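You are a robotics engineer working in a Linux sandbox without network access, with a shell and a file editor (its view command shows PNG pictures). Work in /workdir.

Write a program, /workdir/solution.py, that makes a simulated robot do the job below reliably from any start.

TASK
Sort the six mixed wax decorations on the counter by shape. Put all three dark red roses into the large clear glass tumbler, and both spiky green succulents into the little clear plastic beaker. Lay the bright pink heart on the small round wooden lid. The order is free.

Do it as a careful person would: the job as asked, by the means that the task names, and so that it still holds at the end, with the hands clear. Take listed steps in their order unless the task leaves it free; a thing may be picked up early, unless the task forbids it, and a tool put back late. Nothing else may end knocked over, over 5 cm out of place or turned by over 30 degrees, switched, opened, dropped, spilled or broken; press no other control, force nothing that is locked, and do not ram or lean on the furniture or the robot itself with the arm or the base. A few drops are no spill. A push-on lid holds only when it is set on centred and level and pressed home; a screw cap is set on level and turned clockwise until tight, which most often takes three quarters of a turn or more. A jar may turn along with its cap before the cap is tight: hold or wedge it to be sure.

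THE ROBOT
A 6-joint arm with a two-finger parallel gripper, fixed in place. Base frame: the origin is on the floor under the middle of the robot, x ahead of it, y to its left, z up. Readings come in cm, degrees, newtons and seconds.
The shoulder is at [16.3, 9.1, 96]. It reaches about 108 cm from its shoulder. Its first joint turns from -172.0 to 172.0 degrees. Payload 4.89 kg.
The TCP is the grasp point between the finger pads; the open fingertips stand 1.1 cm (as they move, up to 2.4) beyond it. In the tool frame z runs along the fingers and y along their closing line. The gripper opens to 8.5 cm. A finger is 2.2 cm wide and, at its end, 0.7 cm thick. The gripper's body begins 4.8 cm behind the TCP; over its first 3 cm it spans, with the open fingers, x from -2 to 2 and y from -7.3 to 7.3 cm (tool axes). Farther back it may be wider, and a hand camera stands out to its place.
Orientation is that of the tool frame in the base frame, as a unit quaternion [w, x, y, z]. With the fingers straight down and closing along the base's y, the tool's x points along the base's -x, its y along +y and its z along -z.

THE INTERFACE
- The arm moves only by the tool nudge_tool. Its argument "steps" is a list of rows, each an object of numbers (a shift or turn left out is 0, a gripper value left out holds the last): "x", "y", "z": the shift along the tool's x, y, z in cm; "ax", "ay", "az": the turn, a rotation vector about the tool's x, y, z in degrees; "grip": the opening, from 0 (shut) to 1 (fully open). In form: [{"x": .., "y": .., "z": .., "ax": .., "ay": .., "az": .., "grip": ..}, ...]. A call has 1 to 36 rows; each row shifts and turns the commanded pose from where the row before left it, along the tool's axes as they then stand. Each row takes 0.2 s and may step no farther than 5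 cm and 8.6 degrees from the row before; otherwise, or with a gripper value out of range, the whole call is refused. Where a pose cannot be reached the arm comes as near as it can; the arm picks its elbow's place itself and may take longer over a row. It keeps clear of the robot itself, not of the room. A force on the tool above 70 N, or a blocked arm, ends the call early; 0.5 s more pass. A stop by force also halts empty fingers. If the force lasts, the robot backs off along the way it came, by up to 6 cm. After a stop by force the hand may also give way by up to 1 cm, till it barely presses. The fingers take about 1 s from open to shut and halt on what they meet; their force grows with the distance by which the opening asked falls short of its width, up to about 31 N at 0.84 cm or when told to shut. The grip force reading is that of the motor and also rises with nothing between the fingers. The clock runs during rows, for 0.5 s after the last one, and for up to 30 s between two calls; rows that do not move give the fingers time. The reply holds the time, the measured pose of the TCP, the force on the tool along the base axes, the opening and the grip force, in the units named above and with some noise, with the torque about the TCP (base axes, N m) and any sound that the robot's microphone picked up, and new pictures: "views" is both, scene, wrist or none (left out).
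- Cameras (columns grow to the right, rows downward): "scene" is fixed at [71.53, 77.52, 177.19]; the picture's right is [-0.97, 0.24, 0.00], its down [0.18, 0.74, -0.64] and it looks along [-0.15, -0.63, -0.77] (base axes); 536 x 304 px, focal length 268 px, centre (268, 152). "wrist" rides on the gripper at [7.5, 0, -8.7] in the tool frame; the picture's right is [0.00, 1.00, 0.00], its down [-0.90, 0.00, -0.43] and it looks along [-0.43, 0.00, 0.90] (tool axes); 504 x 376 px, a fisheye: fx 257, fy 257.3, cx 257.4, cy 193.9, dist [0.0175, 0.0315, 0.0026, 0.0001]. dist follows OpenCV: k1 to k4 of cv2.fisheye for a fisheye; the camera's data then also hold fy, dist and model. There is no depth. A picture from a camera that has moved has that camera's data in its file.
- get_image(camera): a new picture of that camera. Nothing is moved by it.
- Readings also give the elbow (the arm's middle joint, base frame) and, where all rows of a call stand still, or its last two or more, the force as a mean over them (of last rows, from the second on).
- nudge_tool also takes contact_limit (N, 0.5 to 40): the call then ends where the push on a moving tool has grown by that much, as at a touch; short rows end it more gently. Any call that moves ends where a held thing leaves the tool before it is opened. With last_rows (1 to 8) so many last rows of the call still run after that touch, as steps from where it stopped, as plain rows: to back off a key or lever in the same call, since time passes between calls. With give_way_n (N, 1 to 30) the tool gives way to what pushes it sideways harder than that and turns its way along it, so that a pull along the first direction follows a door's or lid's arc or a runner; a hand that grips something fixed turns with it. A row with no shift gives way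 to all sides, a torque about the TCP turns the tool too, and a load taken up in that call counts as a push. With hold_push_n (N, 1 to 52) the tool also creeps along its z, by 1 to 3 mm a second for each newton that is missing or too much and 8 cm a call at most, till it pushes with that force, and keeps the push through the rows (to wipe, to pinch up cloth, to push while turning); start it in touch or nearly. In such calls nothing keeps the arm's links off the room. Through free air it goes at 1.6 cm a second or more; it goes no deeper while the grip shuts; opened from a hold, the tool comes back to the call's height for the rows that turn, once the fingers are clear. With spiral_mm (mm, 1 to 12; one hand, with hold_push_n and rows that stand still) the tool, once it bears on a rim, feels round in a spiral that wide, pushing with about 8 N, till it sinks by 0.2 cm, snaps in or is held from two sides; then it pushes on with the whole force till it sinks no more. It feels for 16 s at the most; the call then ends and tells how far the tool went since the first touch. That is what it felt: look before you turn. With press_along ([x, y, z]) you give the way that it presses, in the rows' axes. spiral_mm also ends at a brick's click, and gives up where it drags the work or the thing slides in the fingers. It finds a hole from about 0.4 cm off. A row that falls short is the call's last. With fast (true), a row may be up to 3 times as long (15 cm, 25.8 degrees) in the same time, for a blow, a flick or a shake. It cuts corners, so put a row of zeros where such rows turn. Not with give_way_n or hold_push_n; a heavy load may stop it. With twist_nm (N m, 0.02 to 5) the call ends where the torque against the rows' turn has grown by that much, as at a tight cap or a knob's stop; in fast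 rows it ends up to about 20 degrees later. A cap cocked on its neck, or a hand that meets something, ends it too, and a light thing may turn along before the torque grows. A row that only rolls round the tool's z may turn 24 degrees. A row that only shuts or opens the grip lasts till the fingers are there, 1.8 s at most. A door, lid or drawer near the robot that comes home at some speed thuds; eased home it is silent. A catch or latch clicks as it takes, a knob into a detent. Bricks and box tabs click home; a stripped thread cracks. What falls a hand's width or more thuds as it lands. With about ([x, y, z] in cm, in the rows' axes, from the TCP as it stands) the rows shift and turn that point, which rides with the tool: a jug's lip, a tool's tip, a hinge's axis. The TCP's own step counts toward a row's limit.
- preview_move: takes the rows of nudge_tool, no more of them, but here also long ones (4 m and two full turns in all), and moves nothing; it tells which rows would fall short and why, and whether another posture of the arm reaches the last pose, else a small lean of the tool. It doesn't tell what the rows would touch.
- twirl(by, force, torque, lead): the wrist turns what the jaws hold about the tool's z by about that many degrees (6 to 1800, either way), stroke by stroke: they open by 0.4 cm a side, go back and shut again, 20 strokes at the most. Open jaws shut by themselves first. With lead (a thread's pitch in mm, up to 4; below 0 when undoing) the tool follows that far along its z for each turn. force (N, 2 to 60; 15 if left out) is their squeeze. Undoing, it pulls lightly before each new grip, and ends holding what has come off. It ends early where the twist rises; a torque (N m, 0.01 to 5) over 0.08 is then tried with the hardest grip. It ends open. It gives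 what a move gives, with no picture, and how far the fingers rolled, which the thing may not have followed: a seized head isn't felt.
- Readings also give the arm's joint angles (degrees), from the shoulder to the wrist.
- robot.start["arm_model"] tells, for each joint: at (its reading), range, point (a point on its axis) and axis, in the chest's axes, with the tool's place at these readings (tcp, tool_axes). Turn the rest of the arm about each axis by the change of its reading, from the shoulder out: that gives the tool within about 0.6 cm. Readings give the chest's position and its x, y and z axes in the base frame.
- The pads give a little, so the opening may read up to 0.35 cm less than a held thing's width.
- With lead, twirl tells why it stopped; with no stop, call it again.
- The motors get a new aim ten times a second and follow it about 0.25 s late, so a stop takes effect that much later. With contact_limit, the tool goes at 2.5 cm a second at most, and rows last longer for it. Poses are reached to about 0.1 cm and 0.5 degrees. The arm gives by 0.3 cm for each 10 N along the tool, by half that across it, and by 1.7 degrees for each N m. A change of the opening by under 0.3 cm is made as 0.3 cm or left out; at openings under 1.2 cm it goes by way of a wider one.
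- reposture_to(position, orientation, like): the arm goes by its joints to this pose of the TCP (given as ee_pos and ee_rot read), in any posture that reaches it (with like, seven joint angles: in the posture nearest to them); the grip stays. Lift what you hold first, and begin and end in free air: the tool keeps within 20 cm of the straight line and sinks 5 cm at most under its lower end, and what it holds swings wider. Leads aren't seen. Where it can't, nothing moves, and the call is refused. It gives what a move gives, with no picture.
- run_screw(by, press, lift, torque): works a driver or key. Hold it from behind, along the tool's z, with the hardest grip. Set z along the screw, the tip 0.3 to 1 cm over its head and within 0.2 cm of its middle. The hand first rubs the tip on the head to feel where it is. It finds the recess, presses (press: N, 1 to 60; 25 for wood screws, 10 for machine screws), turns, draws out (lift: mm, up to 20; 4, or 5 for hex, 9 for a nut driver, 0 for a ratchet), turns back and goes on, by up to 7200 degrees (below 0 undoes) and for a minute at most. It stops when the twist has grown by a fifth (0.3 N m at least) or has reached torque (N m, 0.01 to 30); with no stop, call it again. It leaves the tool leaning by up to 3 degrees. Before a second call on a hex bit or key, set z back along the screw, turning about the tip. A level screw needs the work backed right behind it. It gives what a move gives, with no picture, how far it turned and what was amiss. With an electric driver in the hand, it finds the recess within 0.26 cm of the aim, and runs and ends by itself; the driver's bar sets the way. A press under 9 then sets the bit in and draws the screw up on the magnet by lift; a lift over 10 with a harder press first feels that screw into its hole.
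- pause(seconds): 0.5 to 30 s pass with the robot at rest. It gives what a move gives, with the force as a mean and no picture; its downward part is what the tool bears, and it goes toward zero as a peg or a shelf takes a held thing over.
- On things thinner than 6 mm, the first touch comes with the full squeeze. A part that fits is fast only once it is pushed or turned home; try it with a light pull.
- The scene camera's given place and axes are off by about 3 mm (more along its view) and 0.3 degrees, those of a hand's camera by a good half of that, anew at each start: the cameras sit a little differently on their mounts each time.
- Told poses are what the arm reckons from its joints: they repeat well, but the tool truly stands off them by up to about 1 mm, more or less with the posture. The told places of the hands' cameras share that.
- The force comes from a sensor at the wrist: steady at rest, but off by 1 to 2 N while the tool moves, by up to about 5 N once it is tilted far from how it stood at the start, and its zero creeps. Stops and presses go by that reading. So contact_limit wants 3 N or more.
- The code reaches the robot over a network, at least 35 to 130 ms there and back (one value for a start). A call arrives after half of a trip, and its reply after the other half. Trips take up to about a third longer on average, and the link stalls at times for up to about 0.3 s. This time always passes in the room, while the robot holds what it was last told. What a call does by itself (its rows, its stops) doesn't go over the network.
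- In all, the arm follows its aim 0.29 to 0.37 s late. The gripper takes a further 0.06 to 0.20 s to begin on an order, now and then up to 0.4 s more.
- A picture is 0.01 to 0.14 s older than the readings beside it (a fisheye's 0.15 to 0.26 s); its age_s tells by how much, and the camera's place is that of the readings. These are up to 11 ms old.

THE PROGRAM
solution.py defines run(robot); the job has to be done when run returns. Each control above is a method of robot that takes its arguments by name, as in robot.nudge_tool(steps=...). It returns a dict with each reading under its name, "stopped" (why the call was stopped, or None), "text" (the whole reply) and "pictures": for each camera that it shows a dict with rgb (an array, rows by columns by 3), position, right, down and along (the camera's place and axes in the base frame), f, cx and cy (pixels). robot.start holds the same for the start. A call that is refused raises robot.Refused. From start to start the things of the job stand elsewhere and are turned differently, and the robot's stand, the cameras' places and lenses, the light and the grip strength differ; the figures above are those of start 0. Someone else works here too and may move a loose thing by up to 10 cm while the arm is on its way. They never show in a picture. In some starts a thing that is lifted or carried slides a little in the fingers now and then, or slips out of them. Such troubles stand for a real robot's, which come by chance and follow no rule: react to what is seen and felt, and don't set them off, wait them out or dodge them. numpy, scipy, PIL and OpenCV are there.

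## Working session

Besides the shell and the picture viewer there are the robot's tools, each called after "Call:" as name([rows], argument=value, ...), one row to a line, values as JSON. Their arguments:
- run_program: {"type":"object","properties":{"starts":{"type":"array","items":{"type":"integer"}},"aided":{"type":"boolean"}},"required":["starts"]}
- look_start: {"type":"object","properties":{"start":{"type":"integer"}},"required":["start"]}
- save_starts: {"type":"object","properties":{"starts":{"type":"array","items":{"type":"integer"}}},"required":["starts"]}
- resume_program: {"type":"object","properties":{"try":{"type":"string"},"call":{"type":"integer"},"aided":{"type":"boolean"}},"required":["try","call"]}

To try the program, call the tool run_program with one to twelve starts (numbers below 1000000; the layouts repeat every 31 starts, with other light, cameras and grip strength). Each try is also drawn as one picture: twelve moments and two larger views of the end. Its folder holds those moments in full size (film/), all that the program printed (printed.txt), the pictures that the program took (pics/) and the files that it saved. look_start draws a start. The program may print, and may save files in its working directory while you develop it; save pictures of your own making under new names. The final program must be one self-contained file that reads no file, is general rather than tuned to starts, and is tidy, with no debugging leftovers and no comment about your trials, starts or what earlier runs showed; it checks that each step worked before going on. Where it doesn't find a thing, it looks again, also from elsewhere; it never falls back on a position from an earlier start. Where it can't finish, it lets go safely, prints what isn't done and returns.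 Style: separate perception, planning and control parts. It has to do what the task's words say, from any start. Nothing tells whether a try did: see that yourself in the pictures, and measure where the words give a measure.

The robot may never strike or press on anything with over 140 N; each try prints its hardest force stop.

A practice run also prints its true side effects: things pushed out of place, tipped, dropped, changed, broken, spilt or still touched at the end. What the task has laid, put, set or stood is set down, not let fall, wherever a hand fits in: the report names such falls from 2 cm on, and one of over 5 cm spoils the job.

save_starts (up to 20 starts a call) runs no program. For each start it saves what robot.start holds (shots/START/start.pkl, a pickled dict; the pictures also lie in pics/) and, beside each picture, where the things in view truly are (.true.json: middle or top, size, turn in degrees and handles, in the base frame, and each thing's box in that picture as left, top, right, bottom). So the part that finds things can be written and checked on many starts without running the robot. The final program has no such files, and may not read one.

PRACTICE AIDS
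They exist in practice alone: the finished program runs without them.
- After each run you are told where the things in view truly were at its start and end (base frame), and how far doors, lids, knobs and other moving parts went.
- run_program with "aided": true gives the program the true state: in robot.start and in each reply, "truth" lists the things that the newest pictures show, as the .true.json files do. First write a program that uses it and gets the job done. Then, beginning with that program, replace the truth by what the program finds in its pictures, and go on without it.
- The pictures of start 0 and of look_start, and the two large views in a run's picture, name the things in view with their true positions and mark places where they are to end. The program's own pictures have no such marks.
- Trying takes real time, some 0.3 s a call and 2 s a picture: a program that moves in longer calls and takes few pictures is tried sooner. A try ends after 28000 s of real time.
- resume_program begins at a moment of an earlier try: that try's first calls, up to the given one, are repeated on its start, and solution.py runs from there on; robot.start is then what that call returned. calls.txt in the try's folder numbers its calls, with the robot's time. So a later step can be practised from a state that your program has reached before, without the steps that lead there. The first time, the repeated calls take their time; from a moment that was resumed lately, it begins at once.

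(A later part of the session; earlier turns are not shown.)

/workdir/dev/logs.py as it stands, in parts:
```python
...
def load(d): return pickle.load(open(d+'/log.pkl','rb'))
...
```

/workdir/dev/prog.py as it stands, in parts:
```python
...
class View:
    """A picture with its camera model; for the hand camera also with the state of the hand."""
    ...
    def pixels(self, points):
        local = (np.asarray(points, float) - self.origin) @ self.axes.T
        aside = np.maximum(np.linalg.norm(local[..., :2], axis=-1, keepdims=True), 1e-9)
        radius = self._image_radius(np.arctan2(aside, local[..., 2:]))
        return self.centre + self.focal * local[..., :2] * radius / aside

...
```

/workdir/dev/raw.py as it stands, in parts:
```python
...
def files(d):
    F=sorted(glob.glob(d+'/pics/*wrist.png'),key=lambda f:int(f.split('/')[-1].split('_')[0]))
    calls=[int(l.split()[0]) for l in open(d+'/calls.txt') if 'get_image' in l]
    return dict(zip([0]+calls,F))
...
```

View /tmp/m.png

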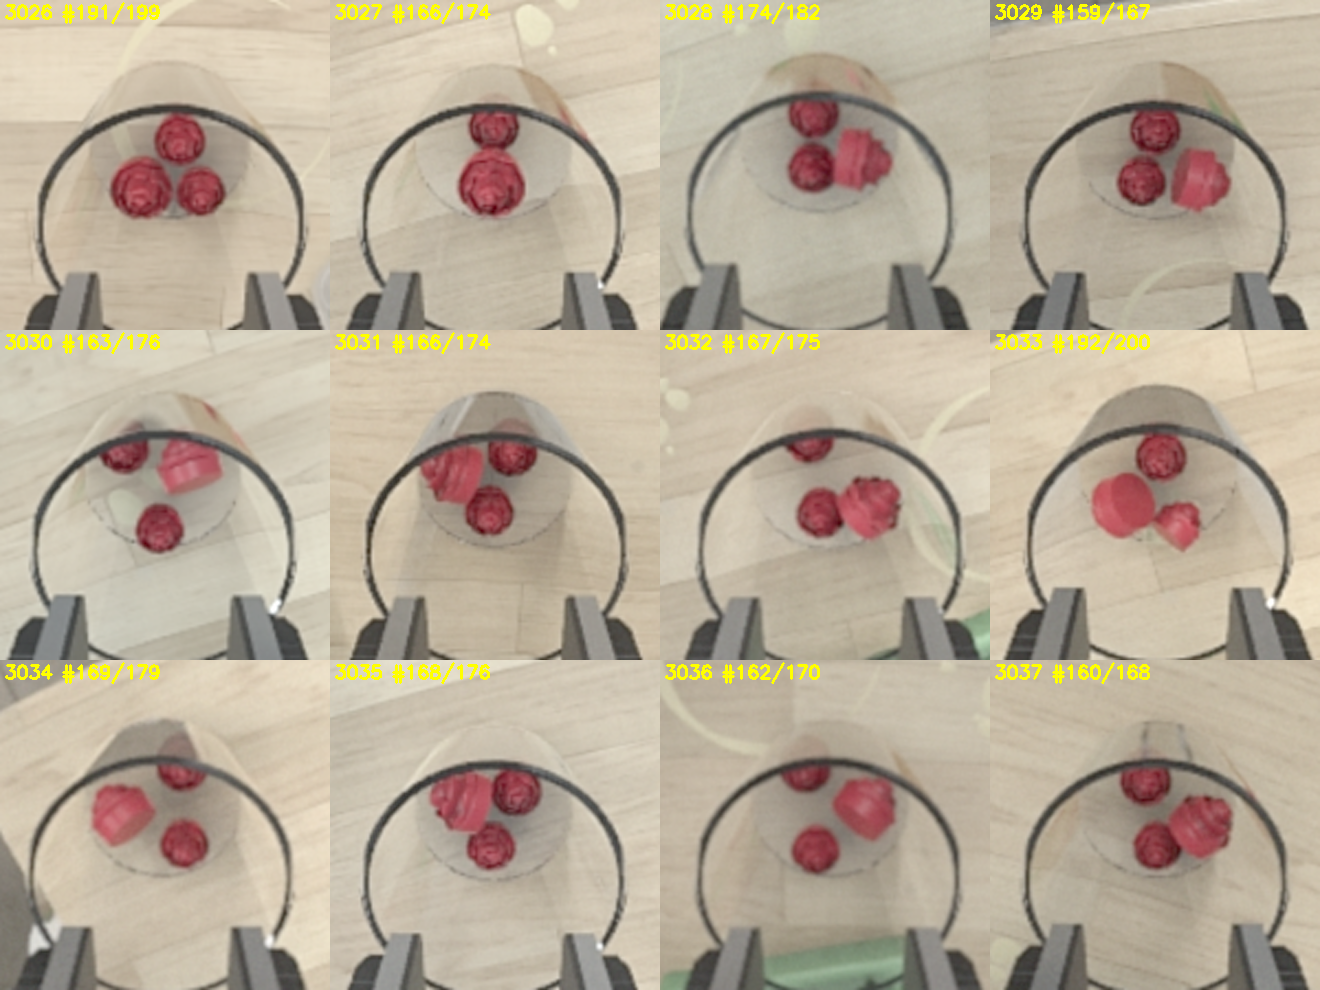

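View /workdir/runs/028_start3028/film.png

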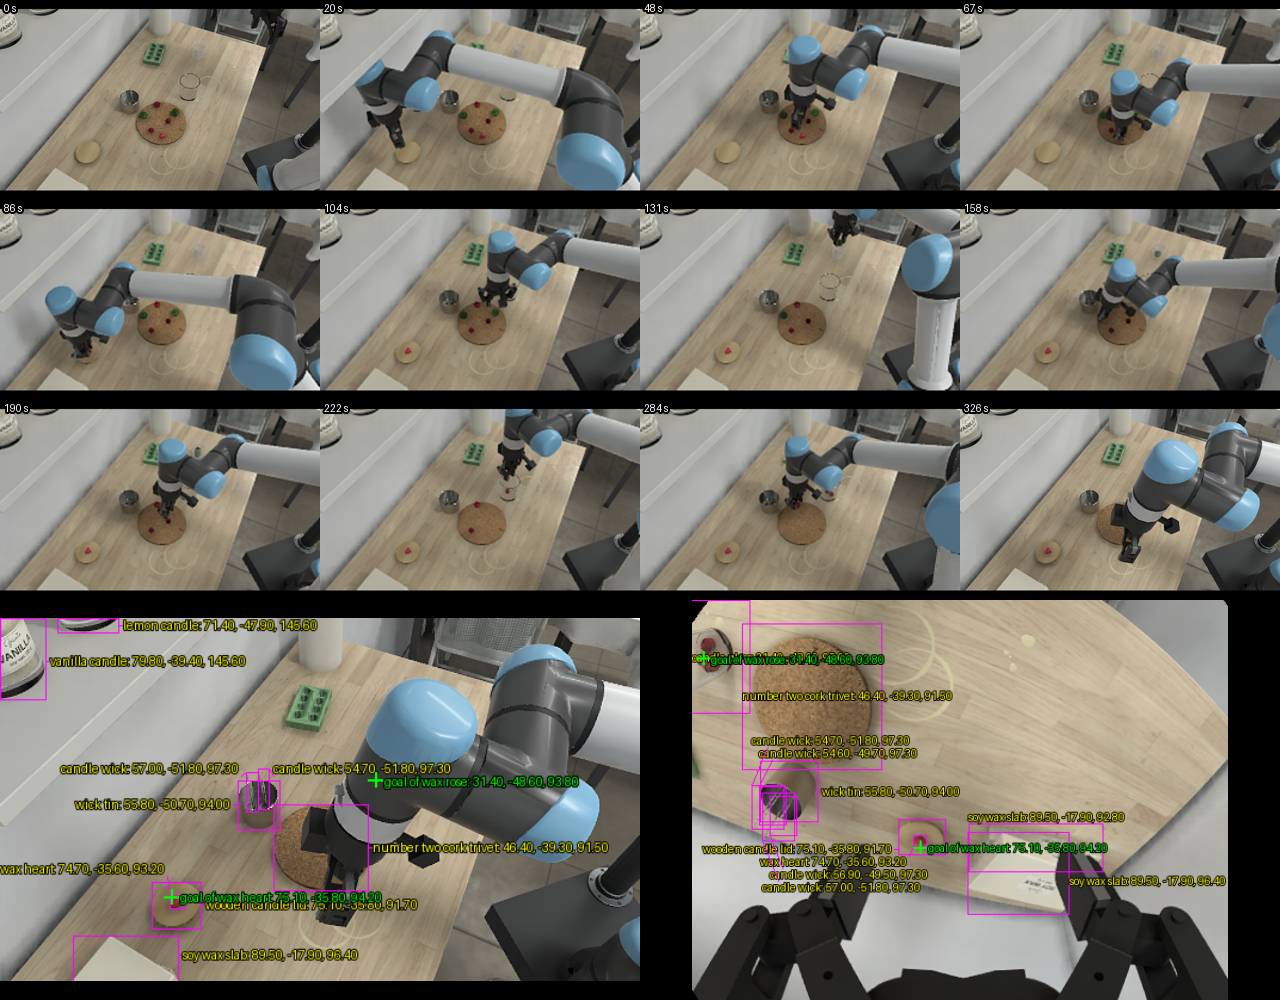

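```bash
cd /workdir && python3 - <<'E'
import sys,json; sys.path.insert(0,'/workdir/dev')
import cv2,numpy as np,raw,prog
def crop(st,n,pt,r):
    M=raw.files(f'/workdir/runs/028_start{st}'); v=prog.View(raw.pic(M[n])); c=v.pixels(pt).round().astype(int)
    im=cv2.copyMakeBorder(cv2.imread(M[n]),300,300,300,300,cv2.BORDER_CONSTANT)
    t=cv2.resize(im[c[1]+300-r:c[1]+300+r,c[0]+300-r:c[0]+300+r],(330,330),interpolation=cv2.INTER_CUBIC)
    t=np.uint8(255*(t/255.)**0.7); cv2.putText(t,f'{st} #{n}',(4,18),0,0.6,(0,255,255),2); return t
def ns(st): return list(raw.files(f'/workdir/runs/028_start{st}'))
print(ns(3027)[-8:],ns(3028)[-4:])
g=(63.2,-14.5,94); b=(18.4,-68.7,94)
r1=[crop(3027,142,g,60),crop(3027,166,g,60),crop(3027,ns(3027)[-3],g,30),crop(3027,ns(3027)[-2],g,30)]
r2=[crop(3028,74,b,60),crop(3028,97,b,60),crop(3028,174,b,35),crop(3028,ns(3028)[-2],b,25)]
cv2.imwrite('/tmp/a.png',np.vstack([np.hstack(r1),np.hstack(r2)]))
for s in (3026,3033):
    M=raw.files(f'/workdir/runs/028_start{s}')
    print(s,[(n,tuple(int(x) for x in np.round(json.load(open(f[:-3]+'json'))['position']))) for n,f in M.items()])
E
```

```text
[146, 156, 158, 161, 166, 170, 172, 174] [174, 178, 180, 182]
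3026 [(0, (37, -19, 134)), (3, (58, 24, 126)), (5, (65, 7, 126)), (7, (50, 40, 126)), (10, (71, 24, 115)), (12, (67, 33, 115)), (16, (64, 22, 108)), (27, (72, 10, 115)), (29, (71, 10, 110)), (32, (72, 10, 109)), (36, (71, 10, 115)), (40, (67, 29, 109)), (50, (69, 42, 115)), (52, (69, 42, 107)), (55, (69, 42, 105)), (61, (69, 42, 115)), (65, (66, 27, 108)), (75, (71, 10, 115)), (77, (72, 10, 110)), (80, (72, 10, 109)), (84, (72, 9, 115)), (88, (72, 31, 109)), (101, (65, 1, 115)), (103, (65, 1, 112)), (106, (65, 1, 111)), (111, (65, 1, 115)), (115, (70, 25, 109)), (127, (63, 1, 115)), (129, (63, 1, 112)), (132, (63, 1, 111)), (137, (63, 1, 115)), (141, (60, 27, 109)), (157, (58, 24, 126)), (159, (65, 7, 126)), (161, (50, 40, 126)), (164, (65, 5, 115)), (166, (64, 13, 115)), (170, (67, 16, 108)), (181, (64, 1, 115)), (183, (64, 1, 112)), (186, (64, 1, 111)), (191, (64, 1, 115)), (195, (58, 24, 126)), (197, (65, 7, 126)), (199, (50, 40, 126))]
3033 [(0, (16, 31, 136)), (3, (46, 18, 126)), (5, (52, 2, 126)), (7, (38, 33, 125)), (10, (59, 18, 115)), (12, (55, 28, 115)), (16, (50, 26, 109)), (26, (55, 37, 115)), (28, (55, 37, 107)), (31, (55, 37, 105)), (37, (55, 37, 115)), (41, (60, 18, 108)), (57, (46, 18, 126)), (59, (52, 2, 126)), (61, (38, 33, 125)), (64, (66, 10, 115)), (66, (65, 18, 115)), (70, (65, 15, 107)), (80, (74, 11, 115)), (82, (74, 11, 110)), (85, (74, 11, 109)), (89, (74, 11, 115)), (93, (54, 15, 108)), (104, (74, 11, 115)), (106, (74, 11, 110)), (109, (74, 11, 109)), (113, (74, 11, 115)), (117, (61, 26, 109)), (130, (54, -14, 115)), (132, (54, -14, 113)), (135, (54, -14, 111)), (140, (54, -14, 115)), (144, (54, 21, 109)), (156, (52, -13, 115)), (158, (52, -13, 112)), (161, (52, -13, 111)), (166, (52, -13, 115)), (170, (48, 21, 108)), (182, (53, -14, 115)), (184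, (53, -14, 112)), (187, (53, -14, 111)), (192, (53, -14, 115)), (196, (46, 18, 126)), (198, (52, 2, 126)), (200, (38, 33, 126))]
```

View /tmp/a.png

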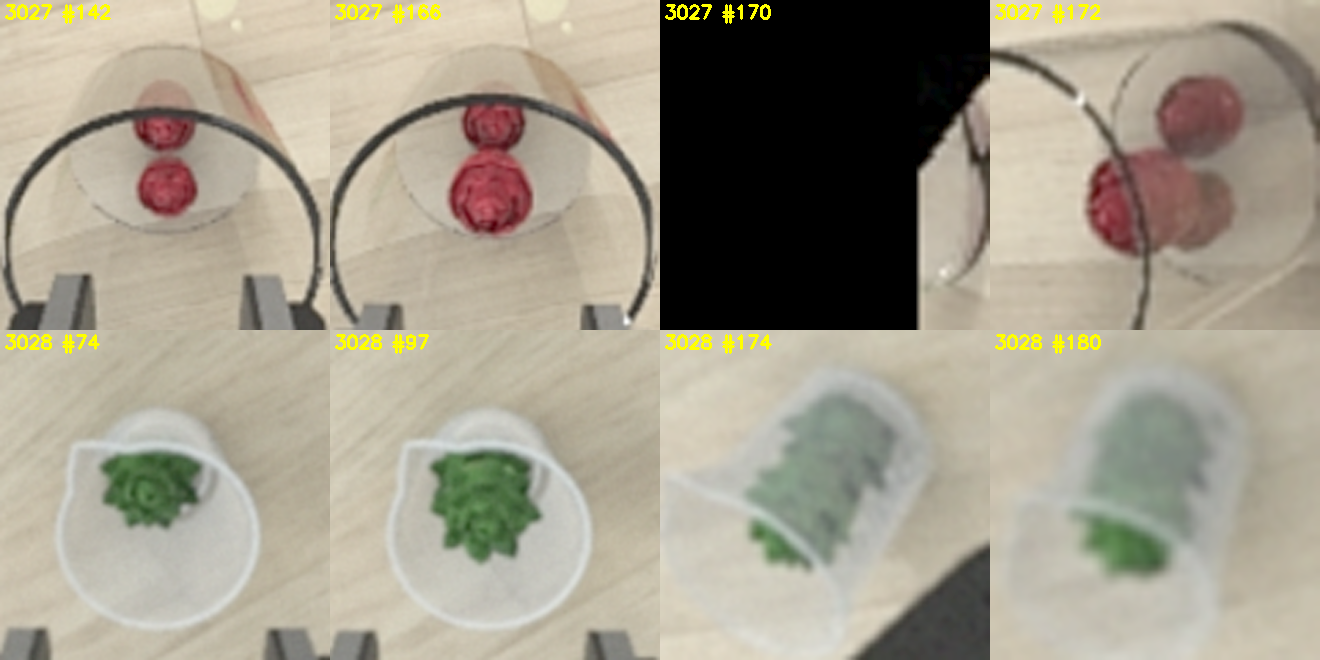

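```bash
cd /workdir && python3 - <<'E'
import cv2,numpy as np
import sys; sys.path.insert(0,'/workdir/dev'); import raw
def row(d,ns):
    M=raw.files('/workdir/runs/'+d); T=[]
    for n in ns:
        t=cv2.resize(cv2.imread(M[n]),(440,328)); cv2.putText(t,f'{d[-4:]} #{n}',(4,18),0,0.6,(0,0,255),2); T.append(t)
    return np.hstack(T)
cv2.imwrite('/tmp/b.png',np.vstack([row('028_start3026',(141,157,195)),row('028_start3033',(41,57,196))]))
E
python3 dev/glassviews.py '020_*'; grep -c . solution.py; grep -n -i -E "truth|open\(|pickle|trial|debug" solution.py; python3 -m pyflakes solution.py 2>&1 | head -3
```

```text
943
python3.13: No module named pyflakes
```

View /tmp/b.png

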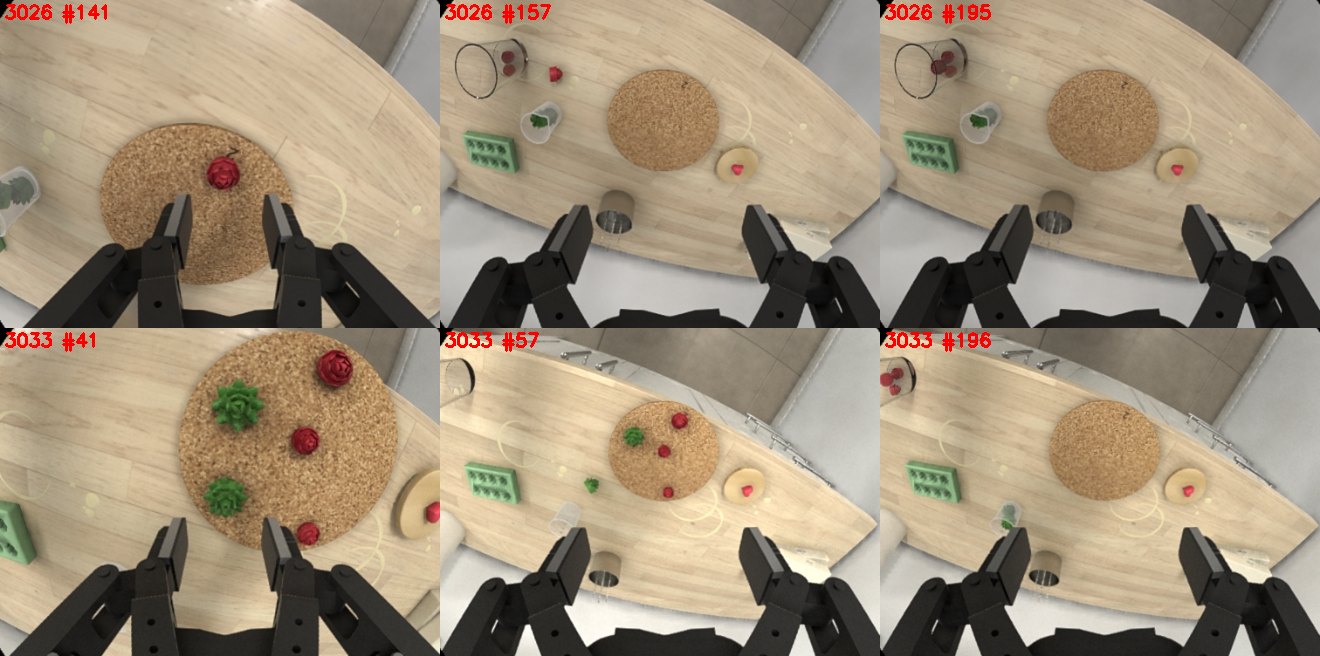

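View /tmp/m.png

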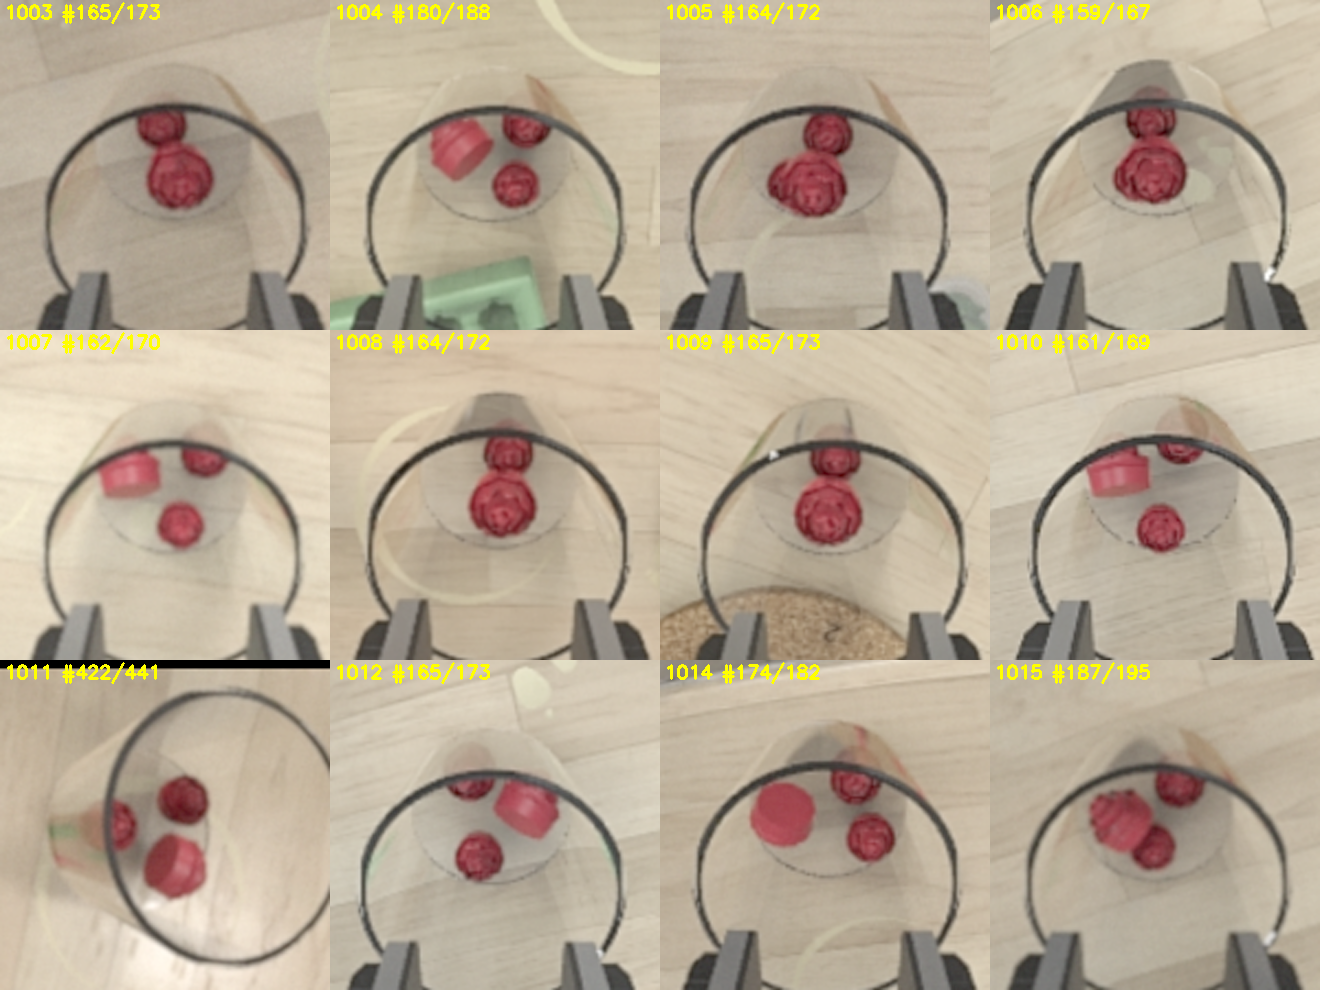

